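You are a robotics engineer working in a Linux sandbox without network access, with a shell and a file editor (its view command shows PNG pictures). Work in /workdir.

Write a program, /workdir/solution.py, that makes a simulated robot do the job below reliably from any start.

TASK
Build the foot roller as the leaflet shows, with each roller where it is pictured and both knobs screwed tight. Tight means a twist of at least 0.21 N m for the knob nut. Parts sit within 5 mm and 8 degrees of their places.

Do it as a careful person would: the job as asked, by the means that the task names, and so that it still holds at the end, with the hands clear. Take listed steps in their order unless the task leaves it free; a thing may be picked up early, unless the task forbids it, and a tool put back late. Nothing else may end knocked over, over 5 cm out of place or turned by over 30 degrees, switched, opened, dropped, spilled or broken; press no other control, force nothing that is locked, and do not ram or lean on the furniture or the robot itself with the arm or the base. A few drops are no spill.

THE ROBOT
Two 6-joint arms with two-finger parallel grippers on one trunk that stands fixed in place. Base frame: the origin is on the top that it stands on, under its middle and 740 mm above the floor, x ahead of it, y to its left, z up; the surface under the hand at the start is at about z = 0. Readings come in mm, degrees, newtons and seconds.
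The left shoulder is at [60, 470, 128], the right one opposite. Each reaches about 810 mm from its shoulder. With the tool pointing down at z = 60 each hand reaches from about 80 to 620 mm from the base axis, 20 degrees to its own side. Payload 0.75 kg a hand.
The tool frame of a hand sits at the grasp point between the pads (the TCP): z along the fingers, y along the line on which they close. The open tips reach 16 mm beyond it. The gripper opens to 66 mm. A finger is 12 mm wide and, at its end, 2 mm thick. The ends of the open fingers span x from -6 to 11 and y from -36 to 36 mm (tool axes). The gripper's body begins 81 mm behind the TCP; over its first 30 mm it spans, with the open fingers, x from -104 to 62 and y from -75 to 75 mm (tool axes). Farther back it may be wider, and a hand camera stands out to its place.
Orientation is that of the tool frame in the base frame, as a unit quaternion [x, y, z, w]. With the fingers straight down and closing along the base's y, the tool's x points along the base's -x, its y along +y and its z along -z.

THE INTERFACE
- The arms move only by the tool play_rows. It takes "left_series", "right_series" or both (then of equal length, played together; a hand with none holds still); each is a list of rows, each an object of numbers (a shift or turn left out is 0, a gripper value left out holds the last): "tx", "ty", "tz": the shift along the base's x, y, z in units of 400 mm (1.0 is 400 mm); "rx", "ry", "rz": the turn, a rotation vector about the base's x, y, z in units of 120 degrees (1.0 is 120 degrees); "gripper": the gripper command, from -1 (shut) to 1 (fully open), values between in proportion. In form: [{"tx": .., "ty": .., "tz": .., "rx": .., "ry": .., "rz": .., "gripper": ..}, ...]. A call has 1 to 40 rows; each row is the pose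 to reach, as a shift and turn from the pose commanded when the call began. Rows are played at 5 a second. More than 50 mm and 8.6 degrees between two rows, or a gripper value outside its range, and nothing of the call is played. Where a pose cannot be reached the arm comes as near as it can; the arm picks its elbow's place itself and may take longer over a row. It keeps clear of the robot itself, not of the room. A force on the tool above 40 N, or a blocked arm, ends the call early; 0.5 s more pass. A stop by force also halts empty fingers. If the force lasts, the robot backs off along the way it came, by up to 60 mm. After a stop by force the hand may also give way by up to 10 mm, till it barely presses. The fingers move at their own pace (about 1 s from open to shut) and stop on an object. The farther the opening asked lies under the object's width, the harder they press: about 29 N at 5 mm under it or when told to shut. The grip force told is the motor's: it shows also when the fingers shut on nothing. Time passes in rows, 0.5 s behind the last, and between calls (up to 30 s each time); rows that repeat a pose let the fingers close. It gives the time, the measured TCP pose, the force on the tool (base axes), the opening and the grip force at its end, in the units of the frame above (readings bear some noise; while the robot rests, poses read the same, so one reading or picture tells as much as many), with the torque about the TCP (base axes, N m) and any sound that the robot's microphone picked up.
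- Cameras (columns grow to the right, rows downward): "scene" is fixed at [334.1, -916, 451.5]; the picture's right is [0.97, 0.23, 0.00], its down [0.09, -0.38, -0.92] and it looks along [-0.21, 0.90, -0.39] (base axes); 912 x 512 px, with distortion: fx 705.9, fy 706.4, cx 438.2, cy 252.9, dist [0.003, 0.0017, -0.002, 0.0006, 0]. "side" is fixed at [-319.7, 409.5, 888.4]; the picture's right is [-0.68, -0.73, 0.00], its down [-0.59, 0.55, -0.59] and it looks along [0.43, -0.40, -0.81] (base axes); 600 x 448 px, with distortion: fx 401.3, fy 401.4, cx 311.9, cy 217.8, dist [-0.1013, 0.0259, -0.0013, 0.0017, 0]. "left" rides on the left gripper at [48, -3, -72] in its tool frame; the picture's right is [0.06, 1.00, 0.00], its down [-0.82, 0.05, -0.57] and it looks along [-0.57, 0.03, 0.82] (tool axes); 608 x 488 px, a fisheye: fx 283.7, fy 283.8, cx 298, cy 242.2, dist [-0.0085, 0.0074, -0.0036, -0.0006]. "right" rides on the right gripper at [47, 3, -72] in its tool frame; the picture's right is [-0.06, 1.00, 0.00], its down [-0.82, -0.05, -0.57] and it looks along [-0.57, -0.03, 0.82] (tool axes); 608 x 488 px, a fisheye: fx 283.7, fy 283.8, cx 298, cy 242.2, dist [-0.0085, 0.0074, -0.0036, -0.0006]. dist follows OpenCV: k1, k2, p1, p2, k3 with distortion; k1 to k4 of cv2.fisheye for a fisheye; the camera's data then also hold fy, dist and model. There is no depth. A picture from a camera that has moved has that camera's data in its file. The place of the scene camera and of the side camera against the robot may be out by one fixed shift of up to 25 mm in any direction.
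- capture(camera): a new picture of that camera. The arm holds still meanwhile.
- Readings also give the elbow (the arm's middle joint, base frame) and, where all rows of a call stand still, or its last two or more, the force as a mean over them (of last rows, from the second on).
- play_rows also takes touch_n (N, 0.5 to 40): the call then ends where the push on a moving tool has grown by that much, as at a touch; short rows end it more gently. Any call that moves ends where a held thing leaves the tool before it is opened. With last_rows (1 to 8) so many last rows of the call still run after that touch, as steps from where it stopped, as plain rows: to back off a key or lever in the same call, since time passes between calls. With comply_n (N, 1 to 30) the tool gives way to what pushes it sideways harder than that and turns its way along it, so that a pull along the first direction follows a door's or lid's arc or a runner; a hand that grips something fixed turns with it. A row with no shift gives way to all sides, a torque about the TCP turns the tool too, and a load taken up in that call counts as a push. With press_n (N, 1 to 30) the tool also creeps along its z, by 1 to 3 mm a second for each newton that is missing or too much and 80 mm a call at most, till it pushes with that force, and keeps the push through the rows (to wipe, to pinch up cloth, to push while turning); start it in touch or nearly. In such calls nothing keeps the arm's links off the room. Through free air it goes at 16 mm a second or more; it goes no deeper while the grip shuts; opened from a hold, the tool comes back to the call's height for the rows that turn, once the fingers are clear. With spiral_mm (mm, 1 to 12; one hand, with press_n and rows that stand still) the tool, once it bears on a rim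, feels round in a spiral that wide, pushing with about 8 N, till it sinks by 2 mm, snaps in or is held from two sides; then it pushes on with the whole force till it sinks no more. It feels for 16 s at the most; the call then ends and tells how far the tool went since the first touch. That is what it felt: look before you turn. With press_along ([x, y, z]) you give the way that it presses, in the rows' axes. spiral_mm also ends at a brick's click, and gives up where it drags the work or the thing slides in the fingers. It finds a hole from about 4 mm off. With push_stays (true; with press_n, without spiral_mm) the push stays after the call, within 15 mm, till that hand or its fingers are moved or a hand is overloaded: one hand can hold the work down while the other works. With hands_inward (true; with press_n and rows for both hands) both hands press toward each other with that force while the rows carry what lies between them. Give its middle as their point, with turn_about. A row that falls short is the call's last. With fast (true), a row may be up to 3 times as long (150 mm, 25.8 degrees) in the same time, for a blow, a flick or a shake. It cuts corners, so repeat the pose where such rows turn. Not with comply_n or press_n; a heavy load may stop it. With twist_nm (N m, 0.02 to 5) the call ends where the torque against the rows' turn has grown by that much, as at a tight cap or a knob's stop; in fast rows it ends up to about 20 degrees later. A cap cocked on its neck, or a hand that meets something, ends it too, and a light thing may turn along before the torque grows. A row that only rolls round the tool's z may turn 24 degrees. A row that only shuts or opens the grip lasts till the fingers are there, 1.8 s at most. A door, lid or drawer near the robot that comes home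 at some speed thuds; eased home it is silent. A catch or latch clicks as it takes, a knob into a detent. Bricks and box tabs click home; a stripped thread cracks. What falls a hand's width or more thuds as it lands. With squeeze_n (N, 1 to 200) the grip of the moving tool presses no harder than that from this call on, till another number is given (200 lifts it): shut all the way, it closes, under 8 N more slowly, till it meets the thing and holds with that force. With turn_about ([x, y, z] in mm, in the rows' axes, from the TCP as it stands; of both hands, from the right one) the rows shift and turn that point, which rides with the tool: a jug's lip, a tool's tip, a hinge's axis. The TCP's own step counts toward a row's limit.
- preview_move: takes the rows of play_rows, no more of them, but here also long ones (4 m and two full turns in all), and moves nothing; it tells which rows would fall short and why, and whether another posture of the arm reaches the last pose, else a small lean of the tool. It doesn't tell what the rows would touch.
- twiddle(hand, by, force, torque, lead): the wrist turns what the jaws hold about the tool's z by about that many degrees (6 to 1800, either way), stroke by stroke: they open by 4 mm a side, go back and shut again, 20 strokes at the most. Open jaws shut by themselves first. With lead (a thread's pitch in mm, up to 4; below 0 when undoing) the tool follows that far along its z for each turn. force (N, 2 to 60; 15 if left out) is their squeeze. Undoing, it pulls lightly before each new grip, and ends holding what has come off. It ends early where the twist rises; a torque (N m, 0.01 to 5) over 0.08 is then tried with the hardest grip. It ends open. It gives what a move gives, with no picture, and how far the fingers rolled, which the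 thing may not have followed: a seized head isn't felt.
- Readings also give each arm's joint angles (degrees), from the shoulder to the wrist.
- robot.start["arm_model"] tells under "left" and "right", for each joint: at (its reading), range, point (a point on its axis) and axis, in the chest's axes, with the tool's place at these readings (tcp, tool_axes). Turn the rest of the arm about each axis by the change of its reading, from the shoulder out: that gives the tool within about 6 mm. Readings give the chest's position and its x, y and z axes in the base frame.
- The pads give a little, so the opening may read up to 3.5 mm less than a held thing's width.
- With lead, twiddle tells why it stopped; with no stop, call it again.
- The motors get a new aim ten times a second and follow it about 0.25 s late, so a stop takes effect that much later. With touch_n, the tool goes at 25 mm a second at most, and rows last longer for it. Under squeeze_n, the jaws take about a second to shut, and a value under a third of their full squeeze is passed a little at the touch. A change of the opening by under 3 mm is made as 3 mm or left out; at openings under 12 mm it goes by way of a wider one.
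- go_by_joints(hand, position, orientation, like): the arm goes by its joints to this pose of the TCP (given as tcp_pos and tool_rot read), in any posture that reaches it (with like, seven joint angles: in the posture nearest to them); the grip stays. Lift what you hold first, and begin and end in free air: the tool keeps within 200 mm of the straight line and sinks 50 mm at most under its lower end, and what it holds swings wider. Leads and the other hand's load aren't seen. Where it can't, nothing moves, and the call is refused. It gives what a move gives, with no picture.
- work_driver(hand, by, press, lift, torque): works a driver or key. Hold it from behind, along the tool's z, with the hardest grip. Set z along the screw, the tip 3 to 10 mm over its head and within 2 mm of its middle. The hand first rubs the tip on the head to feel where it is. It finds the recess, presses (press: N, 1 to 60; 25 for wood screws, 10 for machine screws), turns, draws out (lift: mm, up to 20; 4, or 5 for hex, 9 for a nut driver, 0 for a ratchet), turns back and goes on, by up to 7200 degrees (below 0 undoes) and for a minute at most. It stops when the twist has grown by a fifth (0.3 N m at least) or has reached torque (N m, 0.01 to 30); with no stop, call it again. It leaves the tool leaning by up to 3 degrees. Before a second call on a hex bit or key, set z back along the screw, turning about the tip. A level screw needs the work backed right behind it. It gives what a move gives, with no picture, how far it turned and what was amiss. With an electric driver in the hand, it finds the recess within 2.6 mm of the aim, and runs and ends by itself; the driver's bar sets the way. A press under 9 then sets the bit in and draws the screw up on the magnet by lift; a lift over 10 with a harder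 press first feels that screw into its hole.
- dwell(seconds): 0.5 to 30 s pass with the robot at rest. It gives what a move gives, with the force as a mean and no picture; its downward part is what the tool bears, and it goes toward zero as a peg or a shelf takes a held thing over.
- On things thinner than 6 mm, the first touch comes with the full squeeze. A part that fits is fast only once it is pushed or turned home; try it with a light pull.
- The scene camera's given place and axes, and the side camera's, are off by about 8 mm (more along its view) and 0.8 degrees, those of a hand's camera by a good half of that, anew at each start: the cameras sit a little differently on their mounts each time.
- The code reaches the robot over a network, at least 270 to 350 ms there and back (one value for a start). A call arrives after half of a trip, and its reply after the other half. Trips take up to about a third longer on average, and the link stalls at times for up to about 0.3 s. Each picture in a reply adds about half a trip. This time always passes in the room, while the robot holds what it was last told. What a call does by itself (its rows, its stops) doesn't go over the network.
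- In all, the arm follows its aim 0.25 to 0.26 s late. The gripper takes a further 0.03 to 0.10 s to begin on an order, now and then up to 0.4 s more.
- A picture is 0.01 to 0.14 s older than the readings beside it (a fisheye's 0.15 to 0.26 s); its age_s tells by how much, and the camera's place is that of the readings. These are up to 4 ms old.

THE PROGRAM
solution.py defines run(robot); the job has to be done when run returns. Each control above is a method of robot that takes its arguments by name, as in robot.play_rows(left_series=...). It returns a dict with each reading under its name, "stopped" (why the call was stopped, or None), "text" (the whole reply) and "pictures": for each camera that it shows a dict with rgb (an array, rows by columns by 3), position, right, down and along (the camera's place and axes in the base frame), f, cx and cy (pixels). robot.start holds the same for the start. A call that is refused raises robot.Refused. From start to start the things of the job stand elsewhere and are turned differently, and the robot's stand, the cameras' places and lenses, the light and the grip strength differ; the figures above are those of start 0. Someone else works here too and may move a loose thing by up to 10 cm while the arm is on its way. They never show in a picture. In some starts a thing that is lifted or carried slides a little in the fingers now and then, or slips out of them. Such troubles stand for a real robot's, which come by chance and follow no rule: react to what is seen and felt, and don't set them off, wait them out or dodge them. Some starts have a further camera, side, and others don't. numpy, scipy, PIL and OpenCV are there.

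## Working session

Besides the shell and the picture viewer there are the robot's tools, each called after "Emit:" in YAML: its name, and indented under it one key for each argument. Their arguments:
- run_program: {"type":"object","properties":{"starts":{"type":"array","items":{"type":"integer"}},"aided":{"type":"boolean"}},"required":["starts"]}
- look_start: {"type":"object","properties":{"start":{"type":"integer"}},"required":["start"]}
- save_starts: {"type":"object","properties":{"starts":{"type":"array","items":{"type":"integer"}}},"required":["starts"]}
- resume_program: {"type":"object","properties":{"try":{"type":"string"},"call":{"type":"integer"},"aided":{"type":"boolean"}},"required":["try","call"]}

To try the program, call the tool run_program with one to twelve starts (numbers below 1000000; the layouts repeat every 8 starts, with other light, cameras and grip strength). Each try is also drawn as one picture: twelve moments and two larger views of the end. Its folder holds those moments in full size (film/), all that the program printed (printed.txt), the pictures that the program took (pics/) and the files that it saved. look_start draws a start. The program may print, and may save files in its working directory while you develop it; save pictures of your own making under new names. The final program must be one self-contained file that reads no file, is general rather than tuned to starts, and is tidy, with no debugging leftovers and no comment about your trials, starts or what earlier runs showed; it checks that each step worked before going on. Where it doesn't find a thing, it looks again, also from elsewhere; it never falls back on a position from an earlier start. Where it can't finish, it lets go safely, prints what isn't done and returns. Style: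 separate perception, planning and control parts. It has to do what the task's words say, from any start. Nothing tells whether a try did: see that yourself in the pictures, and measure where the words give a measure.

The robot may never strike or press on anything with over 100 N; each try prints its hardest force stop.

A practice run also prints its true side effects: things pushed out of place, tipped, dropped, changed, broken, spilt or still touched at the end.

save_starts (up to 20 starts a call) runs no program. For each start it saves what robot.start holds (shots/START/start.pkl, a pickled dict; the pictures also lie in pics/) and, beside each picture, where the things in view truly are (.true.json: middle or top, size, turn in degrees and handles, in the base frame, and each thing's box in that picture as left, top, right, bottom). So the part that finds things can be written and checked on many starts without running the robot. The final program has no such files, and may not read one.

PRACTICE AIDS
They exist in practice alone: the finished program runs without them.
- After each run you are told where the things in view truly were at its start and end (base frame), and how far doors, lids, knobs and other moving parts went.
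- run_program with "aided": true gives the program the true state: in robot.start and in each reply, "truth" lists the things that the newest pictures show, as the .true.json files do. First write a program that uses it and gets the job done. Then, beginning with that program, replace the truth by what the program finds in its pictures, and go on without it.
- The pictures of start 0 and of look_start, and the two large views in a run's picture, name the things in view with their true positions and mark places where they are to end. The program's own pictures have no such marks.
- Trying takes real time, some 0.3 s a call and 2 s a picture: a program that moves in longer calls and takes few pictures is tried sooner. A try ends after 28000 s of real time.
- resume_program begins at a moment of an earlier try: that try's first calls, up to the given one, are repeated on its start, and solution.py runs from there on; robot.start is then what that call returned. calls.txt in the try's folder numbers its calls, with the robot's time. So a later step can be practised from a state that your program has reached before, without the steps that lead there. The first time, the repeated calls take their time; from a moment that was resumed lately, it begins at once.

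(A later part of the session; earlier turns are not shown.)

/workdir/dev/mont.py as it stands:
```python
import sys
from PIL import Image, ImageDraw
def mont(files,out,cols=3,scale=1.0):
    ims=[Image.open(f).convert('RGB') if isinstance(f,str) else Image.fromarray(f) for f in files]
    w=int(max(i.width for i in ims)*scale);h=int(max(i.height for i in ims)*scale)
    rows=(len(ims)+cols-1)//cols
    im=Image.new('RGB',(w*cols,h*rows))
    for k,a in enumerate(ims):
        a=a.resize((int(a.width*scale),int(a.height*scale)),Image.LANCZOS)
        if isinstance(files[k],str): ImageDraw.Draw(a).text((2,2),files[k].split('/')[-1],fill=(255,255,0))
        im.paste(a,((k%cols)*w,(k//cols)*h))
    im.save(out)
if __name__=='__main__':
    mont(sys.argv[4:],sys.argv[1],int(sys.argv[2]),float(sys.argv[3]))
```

```bash
cd /workdir; cat src/e_fit.py src/f_find.py src/g_scene.py
```

```text
# ======================================================================================
# Perception: fitting a thing's outline to pictures
# ======================================================================================

# Colours pale from shade to glare.  Each is given, at these levels of log(green), by log(red / green),
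# log(green / blue) and how common that level is for it; last comes the scatter of the two ratios.
LEVELS = (4.0, 4.7, 5.05, 5.3, 5.55)
COLOURS = {
    "table": ((-0.17, -0.19, -0.19, -0.19, -0.14), (0.05, 0.04, 0.03, 0.01, 0), (0.1, 0.7, 1, 1, 0.3), 0.047),
    "wood": ((0.24, 0.15, 0.13, 0.1, 0.02), (0.43, 0.29, 0.26, 0.22, 0.1), (0.1, 0.3, 0.6, 1, 2), 0.065),
    "yellow": ((0.33, 0.29, 0.25, 0.19, 0.1), (0.7, 0.65, 0.62, 0.56, 0.4), (0.2, 0.6, 1, 1, 0.3), 0.085),
    "brown": ((0.32, 0.33, 0.24, 0.14, 0.06), (0.25, 0.22, 0.15, 0.08, 0.03), (1, 1, 0.7, 0.2, 0.02), 0.075),
    "red": ((0.72, 0.66, 0.48, 0.31, 0.1), (0.35, 0.3, 0.17, 0.11, 0.05), (1, 1, 0.5, 0.2, 0.01), 0.09),
    "grey": ((-0.03, -0.01, 0, 0, 0), (0, -0.01, 0, 0, 0), (1, 1, 0.4, 0.05, 0.01), 0.05),
    "steel": ((0, 0, 0, 0, 0), (0, 0, 0.01, 0.01, 0), (0.02, 0.1, 0.6, 1, 1), 0.055)}


def likeness(rgb):
    """For each pixel, the share that each known colour has in explaining it."""
    red, green, blue = np.moveaxis(np.log(np.asarray(rgb, np.float32) + 8), -1, 0)
    shares = []
    for *curves, scatter in COLOURS.values():
        reddish, yellowish, common = (np.interp(green, LEVELS, curve) for curve in curves)
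        miss = (red - green - reddish) ** 2 + (green - blue - yellowish) ** 2
        shares.append(common / np.square(np.square(1 + miss / (6 * scatter ** 2))))
    return dict(zip(COLOURS, shares / np.sum(shares, axis=0)))


def sample(image, pixels):
    pixels = np.asarray(pixels, np.float32)
    grid = pixels.reshape(len(pixels), -1, 2)
    return cv2.remap(image, grid, None, cv2.INTER_LINEAR).reshape(pixels.shape[:-1] + image.shape[2:])


def outlines(thing, view):
    """Closed curves along which the picture should show edges: points, piece, colour, roughness."""
    for number, piece in enumerate(thing.kind.pieces):
        corners = silhouette(apply(thing.pose, piece.points), view.eye)
        dense = np.linspace(corners, np.roll(corners, -1, axis=0), 6, axis=1).reshape(-1, 3)
        run = np.r_[0, np.cumsum(norm(np.diff(view.project(dense), axis=0), axis=1))]
        stops = np.linspace(0, run[-1], int(np.clip(run[-1] / 3, 16, 260)), endpoint=False)
        yield np.array([np.interp(stops, run, c) for c in dense.T]).T, number, piece.colour, piece.rough
    eye = apply(inv(thing.pose), view.eye)
    if thing.kind is AXLE and norm(view.eye - thing.top) < 200:
        rod, angles = AXLE.pieces[0], np.radians(heading(eye) + np.linspace(-70, 70, 14))
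        arc = np.c_[np.cos(angles), np.sin(angles), np.ones(len(angles))]
        chamfer = np.r_[arc * (rod.radius, rod.radius, rod.high - rod.bevel),
                        arc[::-1] * (rod.radius - rod.bevel, rod.radius - rod.bevel, rod.high)]
        yield apply(thing.pose, chamfer), 0, rod.colour, rod.rough
    for hole in thing.kind.holes:
        sight = eye - hole.centre
        steep, scale = hole.facing * unit(sight)[2], view.focal[0] / norm(sight)
        radii = {hole.radius} if steep > 0.45 else set()
        if steep > 0.2 and (hole.mouth - hole.radius) * scale > 3.5:
            radii.add(hole.mouth)
        for radius in radii:
            count = int(np.clip(3 * radius * scale, 10, 50))
            angles = np.arange(count) * 2 * np.pi / count
            ring = np.c_[radius * np.cos(angles), radius * np.sin(angles),
                         np.full(count, 0.8 * hole.facing * (radius - hole.mouth))]
            yield apply(thing.pose, ring + hole.centre), 0, "hole", 0.15


class Edges:
    """The edges that one picture shows near a thing's expected outline."""

    def __init__(self, thing, view, others, frame, spread, reach):
        curves = list(outlines(thing, view))
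        sizes = [len(curve[0]) for curve in curves]
        points = np.concatenate([curve[0] for curve in curves])
        owners, colours, rough = (np.repeat([c[k] for c in curves], sizes) for k in (1, 2, 3))
        pixels, normals = view.project(points), []
        for loop in np.split(pixels, np.cumsum(sizes)[:-1]):
            normal = unit(np.roll(loop, -1, axis=0) - np.roll(loop, 1, axis=0))[:, ::-1] * (1, -1)
            normals.append(normal * np.sign(np.sum(normal * (loop - loop.mean(0)))))
        toward = unit(view.eye - points)
        hidden = Solids([thing]).hide(points + toward, view.eye, 0.0)
        hidden[owners, np.arange(len(owners))] = False
        seen = (sample(view.free, pixels) > 0) & ~hidden.any(0)
        if others is not None:
            seen &= ~others.hide(points + 2 * toward, view.eye, 0.6).any(0)
        self.count = seen.sum()
        if not self.count:
            return
        points, self.pixels, self.normals = points[seen], pixels[seen], np.concatenate(normals)[seen]
        local = apply(inv(frame), points)
        self.slopes = np.stack([((view.project(apply(frame @ from_vector(v), local)) - self.pixels)
                                 * self.normals).sum(1) * 100 for v in np.diag(spread) / 100], axis=1)
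        self.blur = np.hypot(0.7, rough[seen] * view.focal[0] / norm(points - view.eye, axis=1))
        width = int(np.clip(reach * norm(self.slopes, axis=1).max(), 0, 40) + 3 * self.blur.max()) + 5
        self._find(view, colours[seen], np.arange(-width, width + 1))

    def _find(self, view, colours, steps):
        """Along each normal, keep the likeliest edges: where they lie and what they are worth."""
        grid = self.pixels[:, None] + self.normals[:, None] * steps[:, None]
        along = self.normals[:, None, ::-1] * (1, -1)
        strips = np.mean([sample(view.rgb, grid + along * k) for k in range(-2, 3)], axis=0)
        change = ndimage.gaussian_filter1d(strips, 0.7, axis=1, order=1)
        change = norm(change @ [[0.33, 1.2, 0.0], [0.34, -1.2, 1.0], [0.33, 0.0, -1.0]], axis=-1)
        worth = change / (change + 0.018 * (ndimage.uniform_filter1d(strips.mean(-1), 5, axis=1) + 40))
        for colour, share in likeness(strips).items():
            mine = colours == colour
            if colour != "steel" and mine.any():
                inside, outside = np.roll(share[mine], 2, axis=1), np.roll(share[mine], -3, axis=1)
                worth[mine] *= (0.3 + 0.7 * inside) * (1 - 0.5 * outside)
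        before, after = np.roll(change, 1, axis=1), np.roll(change, -1, axis=1)
        worth *= (change > before) & (change >= after) & (sample(view.free, grid) > 0)
        worth[:, :2] = worth[:, -3:] = 0
        places = steps + np.clip((after - before) / (4 * change - 2 * before - 2 * after + 1e-6), -1, 1)
        best = np.argsort(-worth, axis=1)[:, :10]
        self.places, self.worth = (np.take_along_axis(a, best, axis=1) for a in (places, worth))


@dataclass
class Fit:
    """A fitted pose; support is the share of the outline that the pictures bear out."""

    pose: np.ndarray
    support: float = 0.0
    count: int = 0

    @property
    def evidence(self):
        return self.count * (self.support - 0.35)


def search(slopes, places, worth, blur):
    """The change of pose, in units of its spread, that lays most outline points on edges."""
    chance = np.random.default_rng(0)
    few = chance.permutation(len(slopes))[:350]
    slopes, places, worth, blur = slopes[few], places[few], worth[few], blur[few]
    steps, rows = np.arange(-100, 101, dtype=np.float32) / 2, np.arange(len(few))[:, None]

    def table(widening):
        gaps = (steps - places[..., None].astype(np.float32)) / np.hypot(blur, widening)[:, None, None]
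        return (worth[..., None] / (1 + gaps ** 2 / 2)).max(1)

    def scores(trials, values):
        columns = np.clip(2 * slopes @ trials.T + 100.5, 0, 200).astype(int)
        return values[rows, columns].sum(0) - 0.4 * (trials ** 2).sum(1)

    active = norm(slopes, axis=0) > 0
    leaders = np.zeros((1, 6))
    for scatter in (1.2, 0.45, 0.2):
        values = table(0.12 * scatter * norm(slopes, axis=1))
        trials = np.r_[leaders, leaders[chance.integers(len(leaders), size=700)]
                       + scatter * active * chance.normal(size=(700, 6))]
        leaders = trials[np.argsort(-scores(trials, values))[:12]]
    best, values = leaders[0], table(0.5)
    strengths, ways = np.linalg.eigh(slopes.T @ slopes)
    for way in list(ways.T[strengths > 1e-6][::-1]) * 2:
        trials = best + np.linspace(-1, 1, 61)[:, None] ** 3 * 2.5 * way
        best = trials[scores(trials, values).argmax()]
    return best


def fit(thing, views, spread, others=(), frame=None):
    """Lay a thing's outline on the pictures' edges.

    The spread tells how far it may be shifted along and turned about the axes of the frame, which
    by default are the base's, at the thing's middle.  The others may hide parts of it.
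    """
    frame = shift(*thing.middle) if frame is None else frame
    others = [other for other in others if other is not thing]
    others = Solids(others) if others else None
    spread, change, pose = np.asarray(spread, float), np.zeros(6), thing.pose
    for reach in (2.5, 0.3, 0.0):
        found = [Edges(replace(thing, pose=pose), view, others, frame @ shift(*(change * spread)[:3]),
                       spread, reach) for view in views]
        found = [edges for edges in found if edges.count]
        if sum(edges.count for edges in found) < 12:
            return Fit(thing.pose)
        slopes, places, worth, blur = (np.concatenate([getattr(edges, name) for edges in found])
                                       for name in ("slopes", "places", "worth", "blur"))
        step = search(slopes, places, worth, blur) if reach > 1 else np.zeros(6)
        for widening in (1.6, 1.3, 1.0, 1.0):
            gaps = places - (slopes @ step)[:, None]
            near = worth * np.exp(-0.25 * (gaps / (widening * blur[:, None])) ** 2)
            weight = near * worth / (near.sum(1, keepdims=True) + 0.15) / (1.5 * blur[:, None]) ** 2
            step += np.linalg.solve(slopes.T * weight.sum(1) @ slopes + np.eye(6),
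                                    slopes.T @ (weight * gaps).sum(1) - change - step)
        change += step
        pose = frame @ from_vector(change * spread) @ inv(frame) @ thing.pose
    return Fit(pose, near.max(1).mean(), len(near))


# ======================================================================================
# Perception: finding things on the table
# ======================================================================================

CELL = 3.0
WELL_SEEN = 0.47


def best_views(views, point, count):
    """The nearest views that have this point in free sight."""
    views = [v for v in views if sample(v.free, v.project(point)[None])[0]]
    return sorted(views, key=lambda v: norm(v.eye - point))[:count]


def resting(kind, axis=0, angle=0.0):
    """Pose of a thing that lies on the table, turned so, with its middle over the origin."""
    if kind is LEAFLET:
        return raised(turn(0, LEAFLET_SLOPE), 6)
    pose = turn(axis, angle) @ shift(0, 0, -kind.height / 2)
    return raised(pose, -min(apply(pose, piece.points)[:, 2].min() for piece in kind.pieces))


def colour_share(thing, views, others):
    """How much of a thing's main piece has its colour in the pictures; nan if it is out of sight."""
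    piece = thing.kind.pieces[0]
    middle = piece.points.mean(0)
    points = apply(thing.pose, middle + (piece.points - middle) * 0.7)
    others = [other for other in others if other is not thing]
    shares = []
    for view in views:
        pixels = view.project(points)
        seen = sample(view.free, pixels) > 0
        if others:
            seen &= ~Solids(others).hide(points, view.eye, -1.0).any(0)
        colours = likeness(sample(view.rgb, pixels))
        shares.extend((1 - colours["table"] if piece.colour == "steel" else colours[piece.colour])[seen])
    return np.mean(shares) if len(shares) > len(points) / 4 else np.nan


def label_lead(board, views):
    """How much greener a board is where its label should be than on its other side."""
    sides = []
    for side in (-1, 1):
        points = apply(board.pose, [(x, 24 * side, 10) for x in (0, -12, -6, 12, -45, -35, 35, 45)])
        facing = [v for v in views if side * unit(v.eye - points[0]) @ board.pose[:3, 1] > 0.2]
        drops = []
        for view in best_views(facing, points[0], 5):
            red, green, _ = np.log(sample(view.rgb, view.project(points)).T + 8.0)
            drops.append(np.median((red - green)[4:]) - np.median((red - green)[:4]))
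        sides.append(np.clip(np.median(drops) / 0.2, 0, 1) if drops else 0.5)
    return sides[0] - sides[1]


class Overhead:
    """The table from above, pieced together from several views."""

    def __init__(self, views):
        self.views, self.levels = views, {}
        self.grid = np.stack(np.meshgrid(np.arange(-260, 560, CELL), np.arange(-620, 620, CELL),
                                         indexing="ij"), axis=-1).astype(np.float32)

    def colours(self, z):
        """Likeness maps of the median colour on a level plane near height z."""
        z = min((4, 22, 46), key=lambda level: abs(level - z))
        if z not in self.levels:
            points = np.dstack([self.grid, np.full(self.grid.shape[:2], z)])
            stack = np.full((len(self.views),) + points.shape, 255, np.uint8)
            count = np.zeros(points.shape[:2], int)
            for layer, view in zip(stack, self.views):
                pixels = view.project(points)
                seen = (sample(view.free, pixels) > 0) & (norm(points - view.eye, axis=2) < 1.8 * view.eye[2])
                layer[seen] = sample(view.rgb, pixels)[seen]
                count += seen
            median = np.take_along_axis(np.sort(stack, axis=0), count[None, ..., None] // 2, axis=0)[0]
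            self.levels[z] = {name: share * (count > 0) for name, share in likeness(median).items()}
        return self.levels[z]

    def guesses(self, kind, rest, count, taken, around=None):
        """Poses at which a patch of the kind's colour has the shape of its main piece."""
        piece = kind.pieces[0]
        corners = apply(rest, piece.points)
        level = 7.5 if kind is LEAFLET else corners[:, 2].mean()
        share = self.colours(1.7 * level)[piece.colour].astype(np.float32)
        size = int(norm(corners[:, :2], axis=1).max() / CELL) + 5
        patch = np.dstack([*np.mgrid[-size:size + 1, -size:size + 1] * CELL, np.full((2 * size + 1,) * 2, level)])
        is_round = piece.core == (0, 0) and abs(rest[2, 2]) > 0.9
        yaws = [0.0] if is_round else np.linspace(0, 180, 6 + size // 2, endpoint=False)
        scores = []
        for yaw in yaws:
            solid = Solids([Thing(Kind("", (piece,)), turn(2, yaw) @ rest)])
            distance = solid.distance(patch.reshape(-1, 3)).reshape(patch.shape[:2])
            inside, ring = distance < 1.5, (distance > 5) & (distance < 11)
            scores.append(cv2.filter2D(share, -1, inside / inside.sum() - ring / ring.sum()))
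        best = np.max(scores, axis=0)
        peaks = np.argwhere((best == ndimage.maximum_filter(best, 9)) & (best > 0.12))
        poses = []
        for i, j in sorted(peaks, key=lambda peak: -best[tuple(peak)]):
            spot = np.r_[self.grid[i, j], level]
            if len(poses) == count:
                break
            if ((around is None or norm(spot[:2] - around[0][:2]) < around[1])
                    and not (taken and Solids(taken).distance(spot[None])[0] < 4)):
                poses.append(standing(*spot[:2], yaws[np.argmax([s[i, j] for s in scores])]))
        flips = (0,) if is_round or kind in ROLLERS + (AXLE, RACK) else (0, 180)
        return [pose @ turn(2, flip) @ rest for pose in poses for flip in flips]

    def find(self, kinds, known, fallen=False, around=None):
        """Things of these kinds that are not known yet, the best borne out first."""
        found = []
        for kind, wanted in kinds.items():
            for tumble in ((0, 0),) * (kind is not AXLE) + kind.tumbles * fallen:
                for pose in self.guesses(kind, resting(kind, *tumble), wanted + 3, known, around):
                    thing = Thing(kind, pose)
                    found.append((self.confirm(thing, known), thing))
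        chosen = []
        for support, thing in sorted(found, key=lambda pair: -pair[0]):
            core = apply(thing.pose, thing.kind.pieces[0].points.mean(0))
            if (support > WELL_SEEN and sum(t.kind is thing.kind for t in chosen) < kinds[thing.kind]
                    and not (chosen and Solids(chosen).distance(core[None])[0] < 8)):
                chosen.append(thing)
        return chosen

    def confirm(self, thing, known):
        """Fit a guessed thing to the views that show it best; gives the support."""
        views = best_views(self.views, apply(thing.pose, thing.kind.pieces[0].points.mean(0)), 7)
        spin = np.degrees(6 / norm(thing.kind.pieces[0].points, axis=1).max())
        if thing.kind in ROLLERS and thing.axis[2] > 0.9:
            spin = 0.0
        for share in (1.0, 0.4):
            result = fit(thing, views, np.multiply((4, 4, 1.2, 0, 0, spin), share), known)
            thing.pose = result.pose
        if result.count < 30 or not colour_share(thing, views, known) > 0.35:
            return 0.0
        return result.support + (0.1 * label_lead(thing, self.views) if thing.kind in (FRAME, CHEEK) else 0)


# ======================================================================================
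# Perception: keeping track of the things
# ======================================================================================


class Scene:
    """What is known of the things on the table, on the frame and in the hand."""

    def __init__(self):
        self.things = []
        self.missing = Counter(LAID_OUT)

    def all_of(self, kind):
        return [thing for thing in self.things if thing.kind is kind]

    @property
    def frame(self):
        return self.all_of(FRAME)[0]

    def unused(self, kind):
        return [thing for thing in self.all_of(kind) if thing.carrier is not self.frame]

    def move(self, thing, pose):
        change = pose @ inv(thing.pose)
        for other in self.things:
            if thing in (other, other.carrier):
                other.pose = change @ other.pose

    def lose(self, thing):
        self.things.remove(thing)
        self.missing[thing.kind] += 1

    def take_stock(self, views, fallen):
        """Find what is missing."""
        overhead = Overhead(views)
        if not fallen and not self.all_of(LEAFLET):
            self.things += overhead.find({LEAFLET: 1}, self.things)
        for wanted in (self.missing & Counter([FRAME]), self.missing - Counter([FRAME])):
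            for thing in overhead.find(wanted, self.things, fallen):
                self.things.append(thing)
                self.missing[thing.kind] -= 1
                for at in RACK_SOCKETS * (thing.kind is RACK):
                    self.things.append(Thing(AXLE, thing.pose @ shift(*at, SOCKET_FLOOR), thing))

    def fit_whole(self, stand, views, spread):
        """Fit a thing together with what it carries."""
        pieces, others = list(stand.kind.pieces), []
        for thing in self.beside(stand):
            if thing.carrier is stand and thing.kind is not NUT:
                x, y, z = apply(inv(stand.pose), thing.top) - (0, 0, thing.kind.height)
                pieces += [replace(piece, centre=(x, y), low=piece.low + z, high=piece.high + z,
                                   rough=piece.rough + 0.4) for piece in thing.kind.pieces]
            else:
                others.append(thing)
        return fit(Thing(replace(stand.kind, pieces=tuple(pieces)), stand.pose), views, spread, others)

    def track(self, thing, views, play=2.5):
        """Measure a thing on the table anew, near its known place; False if it is not seen there."""
        size = norm(thing.kind.pieces[0].points, axis=1).max()
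        spin = 0.0 if thing.kind in ROLLERS and thing.axis[2] > 0.9 else np.degrees(play / size)
        result = self.fit_whole(thing, views, (play, play, 0.5, 0, 0, spin))
        seen = result.count >= 20 and result.support > WELL_SEEN
        if seen and not colour_share(replace(thing, pose=result.pose), views, self.beside(thing)) < 0.2:
            self.move(thing, result.pose)
            return True
        return False

    def beside(self, thing):
        return [other for other in self.things if other is not thing]

    def relocate(self, stand, views):
        """Find the frame or the rack again after it was moved, with all that it carries."""
        known = [thing for thing in self.things if stand not in (thing, thing.carrier)]
        start, best = stand.pose, Fit(stand.pose, WELL_SEEN)
        for pose in Overhead(views).guesses(stand.kind, resting(stand.kind), 6, known, (stand.foot, 160)):
            if pose[:3, 0] @ start[:3, 0] < 0:
                pose = pose @ turn(2, 180)
            self.move(stand, raised(pose, start[2, 3]))
            for play in (8, 4, 2):
                result = self.fit_whole(stand, best_views(views, stand.foot, 6), (play, play, 0, 0, 0, play / 2))
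                self.move(stand, result.pose)
            if result.count > 80 and result.support > best.support:
                best = result
        self.move(stand, best.pose)
        return best.count > 0

    def review(self, views):
        """Strike off the loose things whose places are seen to be empty, and find what is missing."""
        for thing in list(self.things):
            near = [v for v in best_views(views, thing.middle, 5) if norm(v.eye - thing.foot) < 1.6 * v.eye[2]]
            if thing.carrier or thing.kind is LEAFLET or not near:
                continue
            if thing.kind in (FRAME, RACK):
                result = self.fit_whole(thing, near, (2, 2, 0.5, 0, 0, 1))
                if result.count > 80 and result.support < WELL_SEEN:
                    self.relocate(thing, views)
            elif colour_share(thing, near, self.things) < 0.45 and not self.track(thing, near):
                self.lose(thing)
        if +self.missing:
            self.take_stock(views, fallen=True)

    def track_axle(self, axle, views):
        """Measure how an axle leans in its socket."""
        pivot = axle.foot + axle.axis * 8
        upright = replace(axle, pose=shift(*pivot - 8 * UP))
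        result = fit(upright, views, (0.2, 0.2, 0.2, 1.2, 1.2, 0), self.beside(axle), shift(*pivot))
        if result.count >= 15 and result.support > 0.35:
            axle.pose = result.pose
            return True
        return False

    def track_held(self, thing, view):
        """Measure how a thing sits in the fingers; it may have slid down or swung between them."""
        pivot = standing(*view.tool[:2, 3], heading(view.tool[:3, 1]) - 90, view.tool[2, 3])
        others = self.beside(thing)

        def attempt(pose):
            return fit(replace(thing, pose=pose), [view], (1.2, 0.7, 2.5, 0.7, 1.5, 0.7), others, pivot)

        best = attempt(thing.pose)
        slides = thing.top[2] - pivot[2, 3] + np.arange(-min(thing.kind.height, 35), 15, 7)
        for swings in ((0,), (-10, 10), (-20, 20, -35, 35)):
            tries = [attempt(pivot @ turn(1, angle) @ shift(0, 0, -slide) @ inv(pivot) @ thing.pose)
                     for slide in slides for angle in swings]
            rival = attempt(max(tries + [best], key=lambda result: result.evidence).pose)
            if rival.evidence > best.evidence + 2:
                best = rival
            if best.support > 0.55:
                break
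        if best.support > 0.42:
            thing.pose = best.pose
        return best.support > 0.42
```

```bash
cd /workdir; cat src/h_plan.py dev/wrap.py dev/S.py dev/build.py dev/ed.py
```

```text
# ======================================================================================
# Planning: clearance and routes
# ======================================================================================

FULL_OPENING = 66.0
LONGEST_SPAN = 594.0
ABOVE_ALL = STUD_TOP + 22

POLE_FOOT = Kind("pole", (Piece(54, 0, 48), Piece(40, 48, 105)))
POLE_TUBE = Kind("pole", (Piece(27, 0, 700),))
ARM_BASE = Kind("base", (Piece(105, -30, 6), Piece(68, 0, 86), Piece(10, 0, 68, (-130, 0), (55, 42))))
KEEP_OUT = Solids([Thing(Kind("zone", (Piece(119, -200, -42),)), np.eye(4))])  # the arm's own guard
TURRET = Solids([Thing(Kind("turret", (Piece(20, -45, 24, core=(2, 34)),)), np.eye(4))])
UPPER_LINK = Solids([Thing(Kind("link", (Piece(20, 0, 70, core=(0, 34)), Piece(18, 70, 300, core=(0, 6)))),
                           np.eye(4))])


class Trouble(Exception):
    """A step did not work as planned."""


def gripper_balls(opening):
    """Balls (x, y, z, radius) that fill the gripper, in tool axes."""
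    rail = itertools.product((-15, 0, 15), np.linspace(-65, 65, 11), [-91], [11])
    bracket = itertools.product((-92, -74, -56, -38), (-10, 10), (-109, -123), [14])
    balls = [*rail, *bracket, (51, 0, -82, 16), *((0, 0, z, 40) for z in (-135, -165, -195, -215))]
    for z in (14.5, 10, 4, -3, -11, -20, -29, -38, -50, -62, -74):
        half, thick = (np.interp(-z, (-16, 40, 50), sizes) for sizes in ((6, 21, 24), (2, 19, 44)))
        radius = min(thick / 2, 10)
        for x in np.linspace(radius - half, half - radius, 3):
            for y in np.linspace(radius, thick - radius, 3 if thick > 20 else 1):
                balls += [(x, side * (opening / 2 + y), z, radius) for side in (-1, 1)]
    return np.array(balls, float)


def skin_balls(kind):
    """Small balls over the surface of a thing, in its own axes."""
    balls = []
    for piece in kind.pieces:
        ring = piece.points[piece.corners:2 * piece.corners, :2]
        ring = np.r_[ring, ring[:1]]
        run = np.r_[0, np.cumsum(norm(np.diff(ring, axis=0), axis=1))]
        for stop in np.arange(0, run[-1], 9):
            for z in np.linspace(piece.low, piece.high, int((piece.high - piece.low) / 14) + 2):
                balls.append([*(np.interp(stop, run, c) for c in ring.T), z, 0.5])
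    return np.array(balls)


class Room:
    """The room that one hand has among the things, with what it holds."""

    def __init__(self, kinematics, things, opening, load=None, grip=None):
        self.kinematics = kinematics
        self.balls = gripper_balls(opening)
        self.own = len(self.balls)
        if load is not None:
            skin = skin_balls(load)
            self.balls = np.r_[self.balls, np.c_[apply(grip, skin[:, :3]), skin[:, 3]]]
        x, y, _ = kinematics.shoulder
        self.solids = Solids([*things, Thing(ARM_BASE, shift(x, y, 0)), Thing(ARM_BASE, shift(x, -y, 0)),
                              Thing(POLE_FOOT, np.eye(4)), Thing(POLE_TUBE, shift(0, 0, 90) @ turn(1, -20))])

    def span(self, q):
        return norm(self.kinematics.frames(q)[4][:3, 3] - self.kinematics.shoulder)

    def joints(self, pose):
        """Joint angles for a pose that is well within reach, else None."""
        q = self.kinematics.joints(pose, 2)
        if q is None or q[4] < 14 or np.any((q < JOINT_LOW + 3) | (q > JOINT_HIGH - 3)):
            return None
        return q if self.span(q) < LONGEST_SPAN else None

    def gap(self, q):
        """The least distance between the hand and anything else."""
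        if q is None:
            return -np.inf
        frames = self.kinematics.frames(q)
        points = apply(frames[6] @ inv(self.kinematics.true_mount), self.balls[:, :3])
        as_read = apply(self.kinematics.read_tool(q), self.balls[:self.own, :3]) - self.kinematics.shoulder
        distance = np.min([self.solids.distance(points), 3 * points[:, 2] - 2 * self.balls[:, 3],
                           TURRET.distance(apply(inv(frames[1]), points)),
                           UPPER_LINK.distance(apply(inv(frames[1] @ turn(1, q[1])), points))], axis=0)
        distance[:self.own] = np.minimum(distance[:self.own], KEEP_OUT.distance(as_read))
        return (distance - self.balls[:, 3]).min()

    def gap_at(self, pose):
        return self.gap(self.joints(pose))

    def highest(self, pose, rise):
        """The pose raised by so much, or by as much of it as the arm's reach and room allow."""
        least = min(self.gap_at(pose), 3.0)
        for height in np.r_[np.arange(10, rise, 10), rise]:
            if self.joints(raised(pose, height)) is None or self.gap_at(raised(pose, height)) < least - 1:
                return raised(pose, max(height - 10, 0))
        return raised(pose, rise)

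    def lifted(self, q, rise):
        """A posture that much higher, with the fingers leaning outward as far as reach demands."""
        pose = raised(self.kinematics.tool(q), rise)
        for lean in (0, 12, 24, 36):
            high = self.joints(moved(pose, np.r_[0, 0, 0, -lean * turn(2, q[0])[:3, 1]]))
            if high is not None:
                return high
        return None

    def route(self, start, goal, margin=16.0):
        """Postures from start to goal, with room all along the straight ways between them."""
        weights = np.array([7.0, 7.0, 6.0, 3.5, 3.5, 1.5])
        ends = [(q, min(self.gap(q), margin) - 1.5) for q in (start, goal)]

        def roomy(q):
            return self.gap(q) > min(margin, *(gap + 0.15 * norm((q - end) * weights) for end, gap in ends))

        def passable(a, b):
            return all(roomy(q) for q in np.linspace(a, b, int(norm((a - b) * weights) / 14) + 2))

        if passable(start, goal):
            return [start, goal]
        chance = np.random.default_rng(0)
        nodes = [self.lifted(q, rise) for q in np.linspace(start, goal, 4) for rise in (25, 60, 110, 170)]
        nodes += [self.lifted(q + chance.normal(size=6) * 70 / weights, chance.uniform(0, 150))
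                  for q in np.linspace(start, goal, 40)]
        nodes = np.array([start, goal] + [q for q in nodes if q is not None and roomy(q)])
        costs = norm((nodes[:, None] - nodes) * weights, axis=2) + 40
        costs[0, 1] = np.inf
        for _ in range(150):
            before = dijkstra(costs, indices=0, return_predecessors=True)[1]
            if before[1] < 0:
                break
            way = [1]
            while way[0]:
                way.insert(0, before[way[0]])
            barred = next(((a, b) for a, b in zip(way, way[1:]) if not passable(nodes[a], nodes[b])), None)
            if barred is None:
                return list(nodes[way])
            costs[barred] = np.inf
        raise Trouble("there is no free way for the hand")


# ======================================================================================
# Planning: how to take a part and how to bring it to its place
# ======================================================================================


@dataclass(frozen=True)
class Handling:
    """How a kind of part is held and brought in.  Heights are those of its foot over the frame's."""

    hold: float      # height of the TCP over the part's foot
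    leans: tuple     # how far the fingers may lean against the part's axis, the best first
    opening: float
    mouth: float     # height at which the part meets what it goes into or onto
    hover: tuple     # where the camera sees past it: ahead, aside and above the mouth


ROLLER_LEANS = (12, 0, 22, 32, -15)
HANDLING = {AXLE: Handling(112, (15, 5, 25, 35, -8), 34, BOARD_TOP, (0, 0, 45)),
            RIBBED: Handling(21, ROLLER_LEANS, 54, SOCKET_FLOOR + AXLE.height, (26, 0, 42)),
            KNOBBED: Handling(21, ROLLER_LEANS, 54, SOCKET_FLOOR + AXLE.height, (26, 0, 42)),
            LONG: Handling(44, ROLLER_LEANS, 54, SOCKET_FLOOR + AXLE.height, (26, 0, 42)),
            CHEEK: Handling(20, (0, 10, 20, 30), FULL_OPENING, STUD_TOP, (30, 85, 35)),
            NUT: Handling(21, (0,), 46, STUD_TOP, (22, 0, 16))}
YAWS = np.arange(0.0, 360.0, 15.0)


@dataclass
class Place:
    """Where a part belongs, in the frame's axes."""

    name: str
    kind: Kind
    foot: tuple
    part: Thing = None
    done: bool = False

    def pose(self, frame, height, spin=0.0):
        return frame.pose @ standing(*self.foot[:2], spin, height)


def leaflet_places():
    """All places, in the leaflet's order."""
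    sides = ("left", "middle", "right")
    places = [Place(f"{side} axle", AXLE, (*at, SOCKET_FLOOR)) for side, at in zip(sides, SOCKETS)][::-1]
    heights = [BOARD_TOP] * 3
    for number, step in enumerate(ROLLER_STEPS, 3):
        for axle, kind in step:
            places.append(Place(f"{kind.name} of step {number}", kind, (*SOCKETS[axle], heights[axle])))
            heights[axle] += kind.height
    places.append(Place(CHEEK.name, CHEEK, (0, 0, SHOULDER)))
    return places + [Place(f"{side} knob nut", NUT, (*at, SHOULDER + BOARD_TOP))
                     for side, at in zip(sides[::2], STUDS)]


@dataclass
class Choice:
    """A way to do something, and how awkward it is."""

    cost: float = np.inf
    pose: np.ndarray = None
    hand: str = None
    thing: Thing = None
    spin: float = 0.0
    height: float = 0.0
    opening: float = 0.0
    entry: np.ndarray = None


def cheapest(choices):
    return min(choices, key=lambda choice: choice.cost, default=Choice())


def strain(room, poses):
    """How awkward these tool poses are; infinite if one is out of reach or lacks room."""
    postures = [room.joints(pose) for pose in poses]
    if any(q is None for q in postures) or np.ptp([q[5] for q in postures]) > 90:
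        return np.inf
    gap, span = min(room.gap(q) for q in postures), max(room.span(q) for q in postures)
    if gap < 1.5:
        return np.inf
    return (max(11 - gap, 0) / 3) ** 2 + (max(span - 530, 0) / 35) ** 2 + (postures[0][5] / 110) ** 2


def grip_for(kind, lean):
    """Pose of an upright part in the tool's axes."""
    return inv(pointing_down((0, 0, HANDLING[kind].hold), 0, lean))


def choose_grasp(kinematics, things, thing, grip, spins):
    """The best turn of the hand about an upright thing's axis, and the opening to come with."""
    choices = []
    wide = HANDLING[thing.kind].opening
    outward = (thing.foot - kinematics.shoulder) * (1, 1, 0)
    setbacks = (0, 10, 20) if norm(outward) < 160 else (0,)
    for opening, setback in itertools.product((wide, wide - 7), setbacks):
        room = Room(kinematics, [other for other in things if other is not thing], opening)
        entry = shift(*setback * unit(outward))
        for spin in spins:
            pose = thing.pose @ turn(2, spin) @ inv(grip)
            cost = strain(room, [entry @ raised(pose, height) for height in (0, 20, 50, 90)])
            cost += (wide - opening) / 4 + (setback / 6) ** 2
            choices.append(Choice(cost, pose, thing=thing, spin=spin, opening=opening, entry=entry))
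        if cheapest(choices).cost < 2:
            break
    return cheapest(choices)


def hover_pose(room, tool, kind):
    """From the tool's pose at the mouth, the pose from which the camera sees the place."""
    ahead, aside, above = HANDLING[kind].hover
    across = unit(tool[:3, 1] * (1, 1, 0))
    poses = [shift(*(ahead * np.cross(across, UP) + side * aside * across + above * UP)) @ tool
             for side in ((-1, 1) if aside else (0,))]
    return min(poses, key=lambda pose: strain(room, [pose])) if aside else poses[0]


def choose_delivery(kinematics, things, frame, place, grip):
    """The best turn of a held part about its place's axis, and how far down the hand can take it."""
    room = Room(kinematics, things, place.kind.width + 9)
    mouth, seat = HANDLING[place.kind].mouth, place.foot[2]
    choices = []
    for spin in (0.0,) if place.kind is CHEEK else YAWS:
        tool = place.pose(frame, mouth, spin) @ inv(grip)
        lowest = mouth - 24 if place.kind in ROLLERS else seat
        hover = hover_pose(room, tool, place.kind)
        cost = strain(room, [raised(tool, lowest - mouth), tool, hover])
        entrance = place.pose(frame, mouth + 8)[None, :3, 3]
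        cost += sum(2 * room.solids.hide(entrance, (pose @ kinematics.true_mount)[:3, 3], 6).any()
                    for pose in (tool, hover))
        while cost < np.inf and lowest > seat + 2 and room.gap_at(raised(tool, lowest - 8 - mouth)) > 8:
            lowest = max(lowest - 8, seat + 2)
        choices.append(Choice(cost + (lowest - seat) / 25, tool, spin=spin, height=lowest))
    return cheapest(choices)


def choose_fetch(kinematics, scene, place):
    """The best hand, part and grasp for filling a place."""
    kind, leans = place.kind, HANDLING[place.kind].leans
    best = Choice()
    for lean, hand, flip in itertools.product(leans, HANDS, (0, 180) if kind is CHEEK else (0,)):
        cost, grip = ((lean - leans[0]) / 12) ** 2, grip_for(kind, lean) @ turn(2, flip)
        parts = [thing for thing in scene.unused(kind) if thing.axis[2] > 0.95
                 and norm(thing.foot - kinematics[hand].shoulder) < 720]
        if cost > best.cost or not parts:
            continue
        cost += choose_delivery(kinematics[hand], scene.things, scene.frame, place, grip).cost
        spins = {CHEEK: (0.0,), NUT: np.arange(30.0, 360.0, 60.0)}.get(kind, YAWS)
        for thing in parts:
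            if cost < best.cost - 0.2:
                grasp = choose_grasp(kinematics[hand], scene.things, thing, grip, spins)
                best = cheapest([best, replace(grasp, cost=cost + grasp.cost, hand=hand)])
    return best


# Views of the table: distance and bearing from the shoulder, height, and the tool's yaw, lean and roll.
SURVEY = ((260, 10, 270, 40, -5, 0), (320, 35, 255, -50, 0, 10), (330, 55, 255, 100, 0, 0),
          (420, 58, 260, 60, 10, 0), (480, 72, 255, 10, 25, 0), (400, 80, 255, -50, 0, -5),
          (380, 66, 260, -110, 0, 0), (300, 92, 270, -45, 5, -10), (190, 100, 255, 30, -5, 10),
          (200, 62, 280, 0, -15, -8), (260, 70, 255, 0, 30, 0), (330, 62, 320, 0, 10, 0))
AT_REST = (260, 10, 275, 0, 0, 0)


def survey_pose(kinematics, distance, bearing, z, yaw, lean, roll):
    inward = -np.sign(kinematics.shoulder[1])
    spot = kinematics.shoulder[:2] + distance * turn(2, inward * bearing)[:2, 0]
    return pointing_down((*spot, z), inward * (bearing + yaw), lean, inward * roll)


import pickle,time,functools,traceback
np.set_printoptions(precision=1,suppress=True,linewidth=200,floatmode='fixed')
OUT=open('out.txt','w'); G={'n':0,'t':0,'truth':None,'B':None}; FITS=[]; STATES={}; MOVES=[]
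def say(*a): print(f"#{G['n']} {G['t']:.0f}s",*a,file=OUT,flush=True)
class Proxy:
    def __init__(s,r): s.r=r; s.start=r.start; s.Refused=r.Refused
    def __getattr__(s,k):
        f=getattr(s.r,k)
        def g(**a):
            G['n']+=1; x=f(**a); G['t']=x.get('time_s',G['t']); G['truth']=x.get('truth') or G['truth']
            extra=[l for l in x['text'].split('\n') if l and not l.startswith(('time_s','left_','right_','chest','left joints','right joints'))]
            if k!='capture' and (extra or x.get('stopped')): say('   ',k,'|'.join(extra)[:400])
            if k=='twiddle': say('    tw',a,x[a['hand']+'_torque'],x[a['hand']+'_force'],x[a['hand']+'_tcp_pos'],x[a['hand']+'_opening'])
            return x
        return g
def vec(p): return np.r_[p[:3,3],heading(p[:3,0]),angle_between(p[:3,2],UP)]
def terr(t):
    c=[x for x in G['truth'] or [] if x['name'].endswith(t.kind.name)]
    if not c: return ''
    x=min(c,key=lambda x:norm(x['centre']-t.middle)); return f"err{t.middle-x['centre']} ttilt {x['tilt']} tyaw {x['yaw']:.0f}"
def hook(cls,name,after=None,before=None):
    f=getattr(cls,name)
    @functools.wraps(f)
    def g(s,*a,**k):
        b=before(s,*a,**k) if before else None
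        r=f(s,*a,**k)
        if after: after(s,r,b,*a,**k)
        return r
    setattr(cls,name,g)
_fit=fit
def fit(*a,**k):
    r=_fit(*a,**k); G['fit']=r; G.setdefault('fits',[]).append(r); return r
def dump(sc): return [(t.kind.name,t.pose,t.carrier.kind.name if t.carrier else None) for t in sc.things]
def rec(tag):
    def before(s,t,vs,*a,**k): G['fits']=[]; return t.pose,dump(s)
    def after(s,r,b,t,vs,*a,**k):
        vs=vs if isinstance(vs,list) else [vs]; f=next((x for x in G['fits'] if np.allclose(x.pose,t.pose)),max(G['fits'],key=lambda x:x.support,default=Fit(t.pose)))
        FITS.append(dict(tag=tag,n=G['n'],kind=t.kind.name,before=b[0],scene=b[1],pose=t.pose,views=[(v.n,v.hand,v.opening) for v in vs],ok=r,support=f.support,truth=G['truth']))
        say('  ',tag,t.kind.name,'ok' if r else 'FAIL',f'{f.support:.2f}/{f.count}',vec(t.pose),'d',difference(b[0],t.pose)[:3],terr(t))
    return dict(before=before,after=after)
for n in('track','track_axle','track_held','relocate'): hook(Scene,n,**rec(n))
hook(Scene,'lose',before=lambda s,t:say('  LOSE',t.kind.name,vec(t.pose)))
hook(Scene,'take_stock',before=lambda s,*a,**k:len(s.things),after=lambda s,r,b,*a,**k:say('  stock',[(t.kind.name,vec(t.pose),terr(t)) for t in s.things[b:]] if b else len(s.things),'missing',[k.name for k in +s.missing]))
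def _look(s,v,b): v.n=G['n']; G.setdefault('views',{})[v.n]=(v.hand,v.opening)
hook(Arm,'look',after=_look)
def _settle(s,r,b,goal,point=(0,0,0),**k): say('   settle',r,G['n']-b,apply(goal,point)-apply(s.pose,point),difference(s.pose,goal)[3:],'F',s.force)
hook(Arm,'settle',before=lambda s,*a,**k:G['n'],after=_settle)
def _move(s,r,b,goal,*a,**k):
    if k.get('touching') or s.pushing: say('   move miss',difference(goal,s.pose),'F',s.force,'foot',s.load.foot if s.load else '', 'PUSH' if s.pushing and not k.get('touching') else '')
hook(Arm,'move',after=_move)
hook(Arm,'play',before=lambda s,*a,**k:(s.q.copy(),s.aim.copy()),after=lambda s,r,b,aims,*a,**k:MOVES.append((G['n'],s.hand,b[0],b[1],np.array(aims),s.q.copy(),s.force,s.load.kind.name if s.load else None,s.opening,G['t'])))
hook(Arm,'set_opening',after=lambda s,r,b,o,**k:o==0 and say('   grip',s.opening))
hook(Hands,'pick',before=lambda s,g,*a,**k:say(' pick',g.thing.kind.name,g.hand,vec(g.pose),f'cost {g.cost:.1f}'))
def _fill(s,p):
    say('FILL',p.name)
    STATES[G['n']]=dict(things=dump(s.scene),done=[p.done for p in s.places],hand=s.arm.hand,aim={h:a.aim.copy() for h,a in s.arms.items()},missing=[k.name for k in s.scene.missing.elements()],load=s.arm.load and (s.arm.load.kind.name,s.arm.grip))
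hook(Builder,'fill',before=_fill)
_ti=Trouble.__init__
def _t(s,*a): say('TROUBLE',*a); _ti(s,*a)
Trouble.__init__=_t
hook(Builder,'__init__',before=lambda s,r:G.__setitem__('B',s))
_run=run
def run(robot):
    try: _run(Proxy(robot)); say('END',sum(p.done for p in G['B'].places),'cpu',round(time.process_time()))
    except SystemExit: pass
    except BaseException: say('CRASH',traceback.format_exc()); raise
    finally:
        K=G['B'].kinematics
        pickle.dump(dict(err={h:K[h].errors for h in HANDS},mount={h:K[h].mount for h in HANDS},bias={h:K[h].camera_bias for h in HANDS},sh={h:K[h].shoulder for h in HANDS},fits=FITS,states=STATES,moves=MOVES,views=G.get('views')),open('cal.pkl','wb'))
import os
os.environ['OMP_NUM_THREADS']=os.environ['OPENBLAS_NUM_THREADS']='1'
import build,pickle,json,time,sys,glob
_f=f'/tmp/_sol{os.getpid()%4}.py'
open(_f,'w').write(build.source())
exec(compile(build.source(),_f,'exec'))
from mont import mont
np.set_printoptions(precision=2,suppress=True,linewidth=200)
cv2.setNumThreads(1)
def load_pic(f):
    p=json.load(open(f[:-4]+'.json')); p['rgb']=cv2.imread(f)[...,::-1].copy(); return p
def kin(st):
    start=pickle.load(open(f'/workdir/shots/{st}/start.pkl','rb')); K={h:make_kinematics(start,h) for h in HANDS}
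    for h,e in pickle.load(open(f'/workdir/dev/err{st}.pkl','rb')).items(): K[h].set_errors(e)
    return K
def load_view(f,K,opening=66):
    h='left' if 'left' in f else 'right'; return View(load_pic(f),h,K[h],opening)
def rect(v,o,ex,ey,w,h,px=450,tick=5,title=''):
    s=px/w; a,b=np.meshgrid(np.arange(int(w*s))/s-w/2,h/2-np.arange(int(h*s))/s)
    u=v.project(np.array(o)+a[...,None]*ex+b[...,None]*ey).astype(np.float32)
    im=cv2.remap(v.rgb,u[...,0],u[...,1],cv2.INTER_CUBIC); g=im.copy()
    for t in np.arange(-int(w/2/tick),int(w/2/tick)+1)*tick:
        x=int(round((t+w/2)*s)); cv2.line(g,(x,0),(x,im.shape[0]),(255,0,255) if t==0 else (0,0,255))
        for i in(g,im): cv2.putText(i,str(t),(x-8,10),0,.35,(255,255,0))
    for t in np.arange(-int(h/2/tick),int(h/2/tick)+1)*tick:
        y=int(round((h/2-t)*s)); cv2.line(g,(0,y),(im.shape[1],y),(255,0,255) if t==0 else (0,0,255))
        for i in(g,im): cv2.putText(i,str(t),(0,y+4),0,.35,(255,255,0))
    im=cv2.addWeighted(im,.75,g,.25,0); cv2.putText(im,title,(30,30),0,.5,(255,255,255)); return im
def top(v,o,w,h=None,yaw=0,**k):
    T=turn(2,yaw); return rect(v,o,T[:3,0],T[:3,1],w,h or w,**k)
def side(v,o,w,h=None,**k):
    return rect(v,o,unit(np.cross(np.array(o)-v.eye,UP)),UP,w,h or w,**k)
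def survey(d):
    c=pickle.load(open(d+'/cal.pkl','rb')); K={h:Kinematics(c["sh"][h]) for h in HANDS}
    for h in HANDS: K[h].mount=c["mount"][h]; K[h].camera_bias=c.get("bias",{}).get(h,np.zeros(3))
    for h in HANDS: K[h].set_errors(c['err'][h])
    V=[load_view(f,K) for f in sorted(glob.glob(d+'/pics/*.png')) if '/000_' not in f][:24]
    return K,V,c
RUNS=[f'/workdir/runs/009_start{s}' for s in (0,2,3,12,13,14,15)]
def truths(st):
    th={}
    for f in glob.glob(f'/workdir/shots/{st%8}/pics/*.true.json'):
        for t in json.load(open(f))['things']: th[(t['name'],tuple(t['centre']))]=t
    return list(th.values())
KIND={k.name:k for k in (AXLE,NUT,RIBBED,KNOBBED,LONG,CHEEK)}; KIND['roller frame']=FRAME
def draw(v,things,others=(),px=380,pad=12,at=None,rad=None,title=''):
    E=[Edges(t,v,Solids([o for o in others if o is not t]) if [o for o in others if o is not t] else None,np.eye(4),np.zeros(6),0) for t in things]
    E=[e for e in E if e.count]
    U=np.concatenate([e.pixels for e in E]) if E else np.array([[60.,0],[548,488]])
    c=(U.max(0)+U.min(0))/2 if at is None else v.project(at); r=rad or (U.max(0)-U.min(0)).max()/2+pad; s=px/(2*r)
    M=np.array([[s,0,px/2-s*c[0]],[0,s,px/2-s*c[1]]]); im=cv2.warpAffine(v.rgb,M,(px,px),flags=cv2.INTER_CUBIC)
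    for e in E:
        g=(e.worth*np.exp(-.25*(e.places/e.blur[:,None])**2)).max(1)
        for u,k in zip(e.pixels,g): cv2.circle(im,((u-c)*s+px/2).round().astype(int),1,(0,0,255) if k>.35 else (255,0,0),-1)
    cv2.putText(im,title,(3,12),0,.42,(0,0,0),3); cv2.putText(im,title,(3,12),0,.42,(255,255,0)); return im
def vec(p): return np.r_[p[:3,3],heading(p[:3,0]),angle_between(p[:3,2],UP)]
def near_views(V,p,n):
    V=[v for v in V if sample(v.free,v.project(p)[None])[0]]
    return sorted(V,key=lambda v:norm(v.eye-p))[:n]

KINDS={k.name:k for k in (AXLE,NUT,RIBBED,KNOBBED,LONG,CHEEK,FRAME,RACK,LEAFLET)}
class Run:
    def __init__(s,d):
        s.d=d=d if d.startswith('/') else '/workdir/runs/'+d; s.c=c=pickle.load(open(d+'/cal.pkl','rb'))
        s.K={}
        for h in HANDS:
            k=s.K[h]=Kinematics(c['sh'][h]); k.mount=c['mount'][h]; k.camera_bias=c.get('bias',{}).get(h,np.zeros(3)); k.set_errors(c['err'][h])
        fs=sorted([f for f in glob.glob(d+'/pics/*.png') if '/000_' not in f],key=lambda f:int(os.path.basename(f).split('_')[0]))
        s.files=dict(zip(sorted(c['views']),fs[len(fs)-len(c['views']):] if len(fs)>len(c['views']) else fs)); s.fits=c['fits']
    def view(s,n):
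        h,o=s.c['views'][n]; v=View(load_pic(s.files[n]),h,s.K[h],o); v.n=n; return v
    def things(s,dump):
        T=[Thing(KINDS[k],p) for k,p,_ in dump]
        for t,(_,_,c) in zip(T,dump): t.carrier=next((x for x in T if x.kind.name==c),None)
        return T
    def scene(s,dump):
        sc=Scene(); sc.things=s.things(dump); sc.missing=Counter(); return sc
def terr(t,truth):
    c=[x for x in truth or [] if x['name'].endswith(t.kind.name)]
    return min((t.middle-x['centre'] for x in c),key=norm,default=None)
import glob,sys,os
def source(extra=None,upto='z'):
    s=''.join(open(f).read() for f in sorted(glob.glob('/workdir/src/*.py')) if os.path.basename(f)[0]<=upto)
    return s+('\n\n'+open(extra).read() if extra else '')
if __name__=='__main__':
    s=source(*sys.argv[1:]).rstrip()+'\n'; compile(s,'s','exec'); open('/workdir/solution.py','w').write(s)
import glob
def ed(key,*pairs):
    f=glob.glob(f'/workdir/src/*{key}*.py'); assert len(f)==1,f
    s=open(f[0]).read()
    for a,b in zip(pairs[::2],pairs[1::2]):
        assert s.count(a)==1,(s.count(a),a); s=s.replace(a,b)
    open(f[0],'w').write(s)
```

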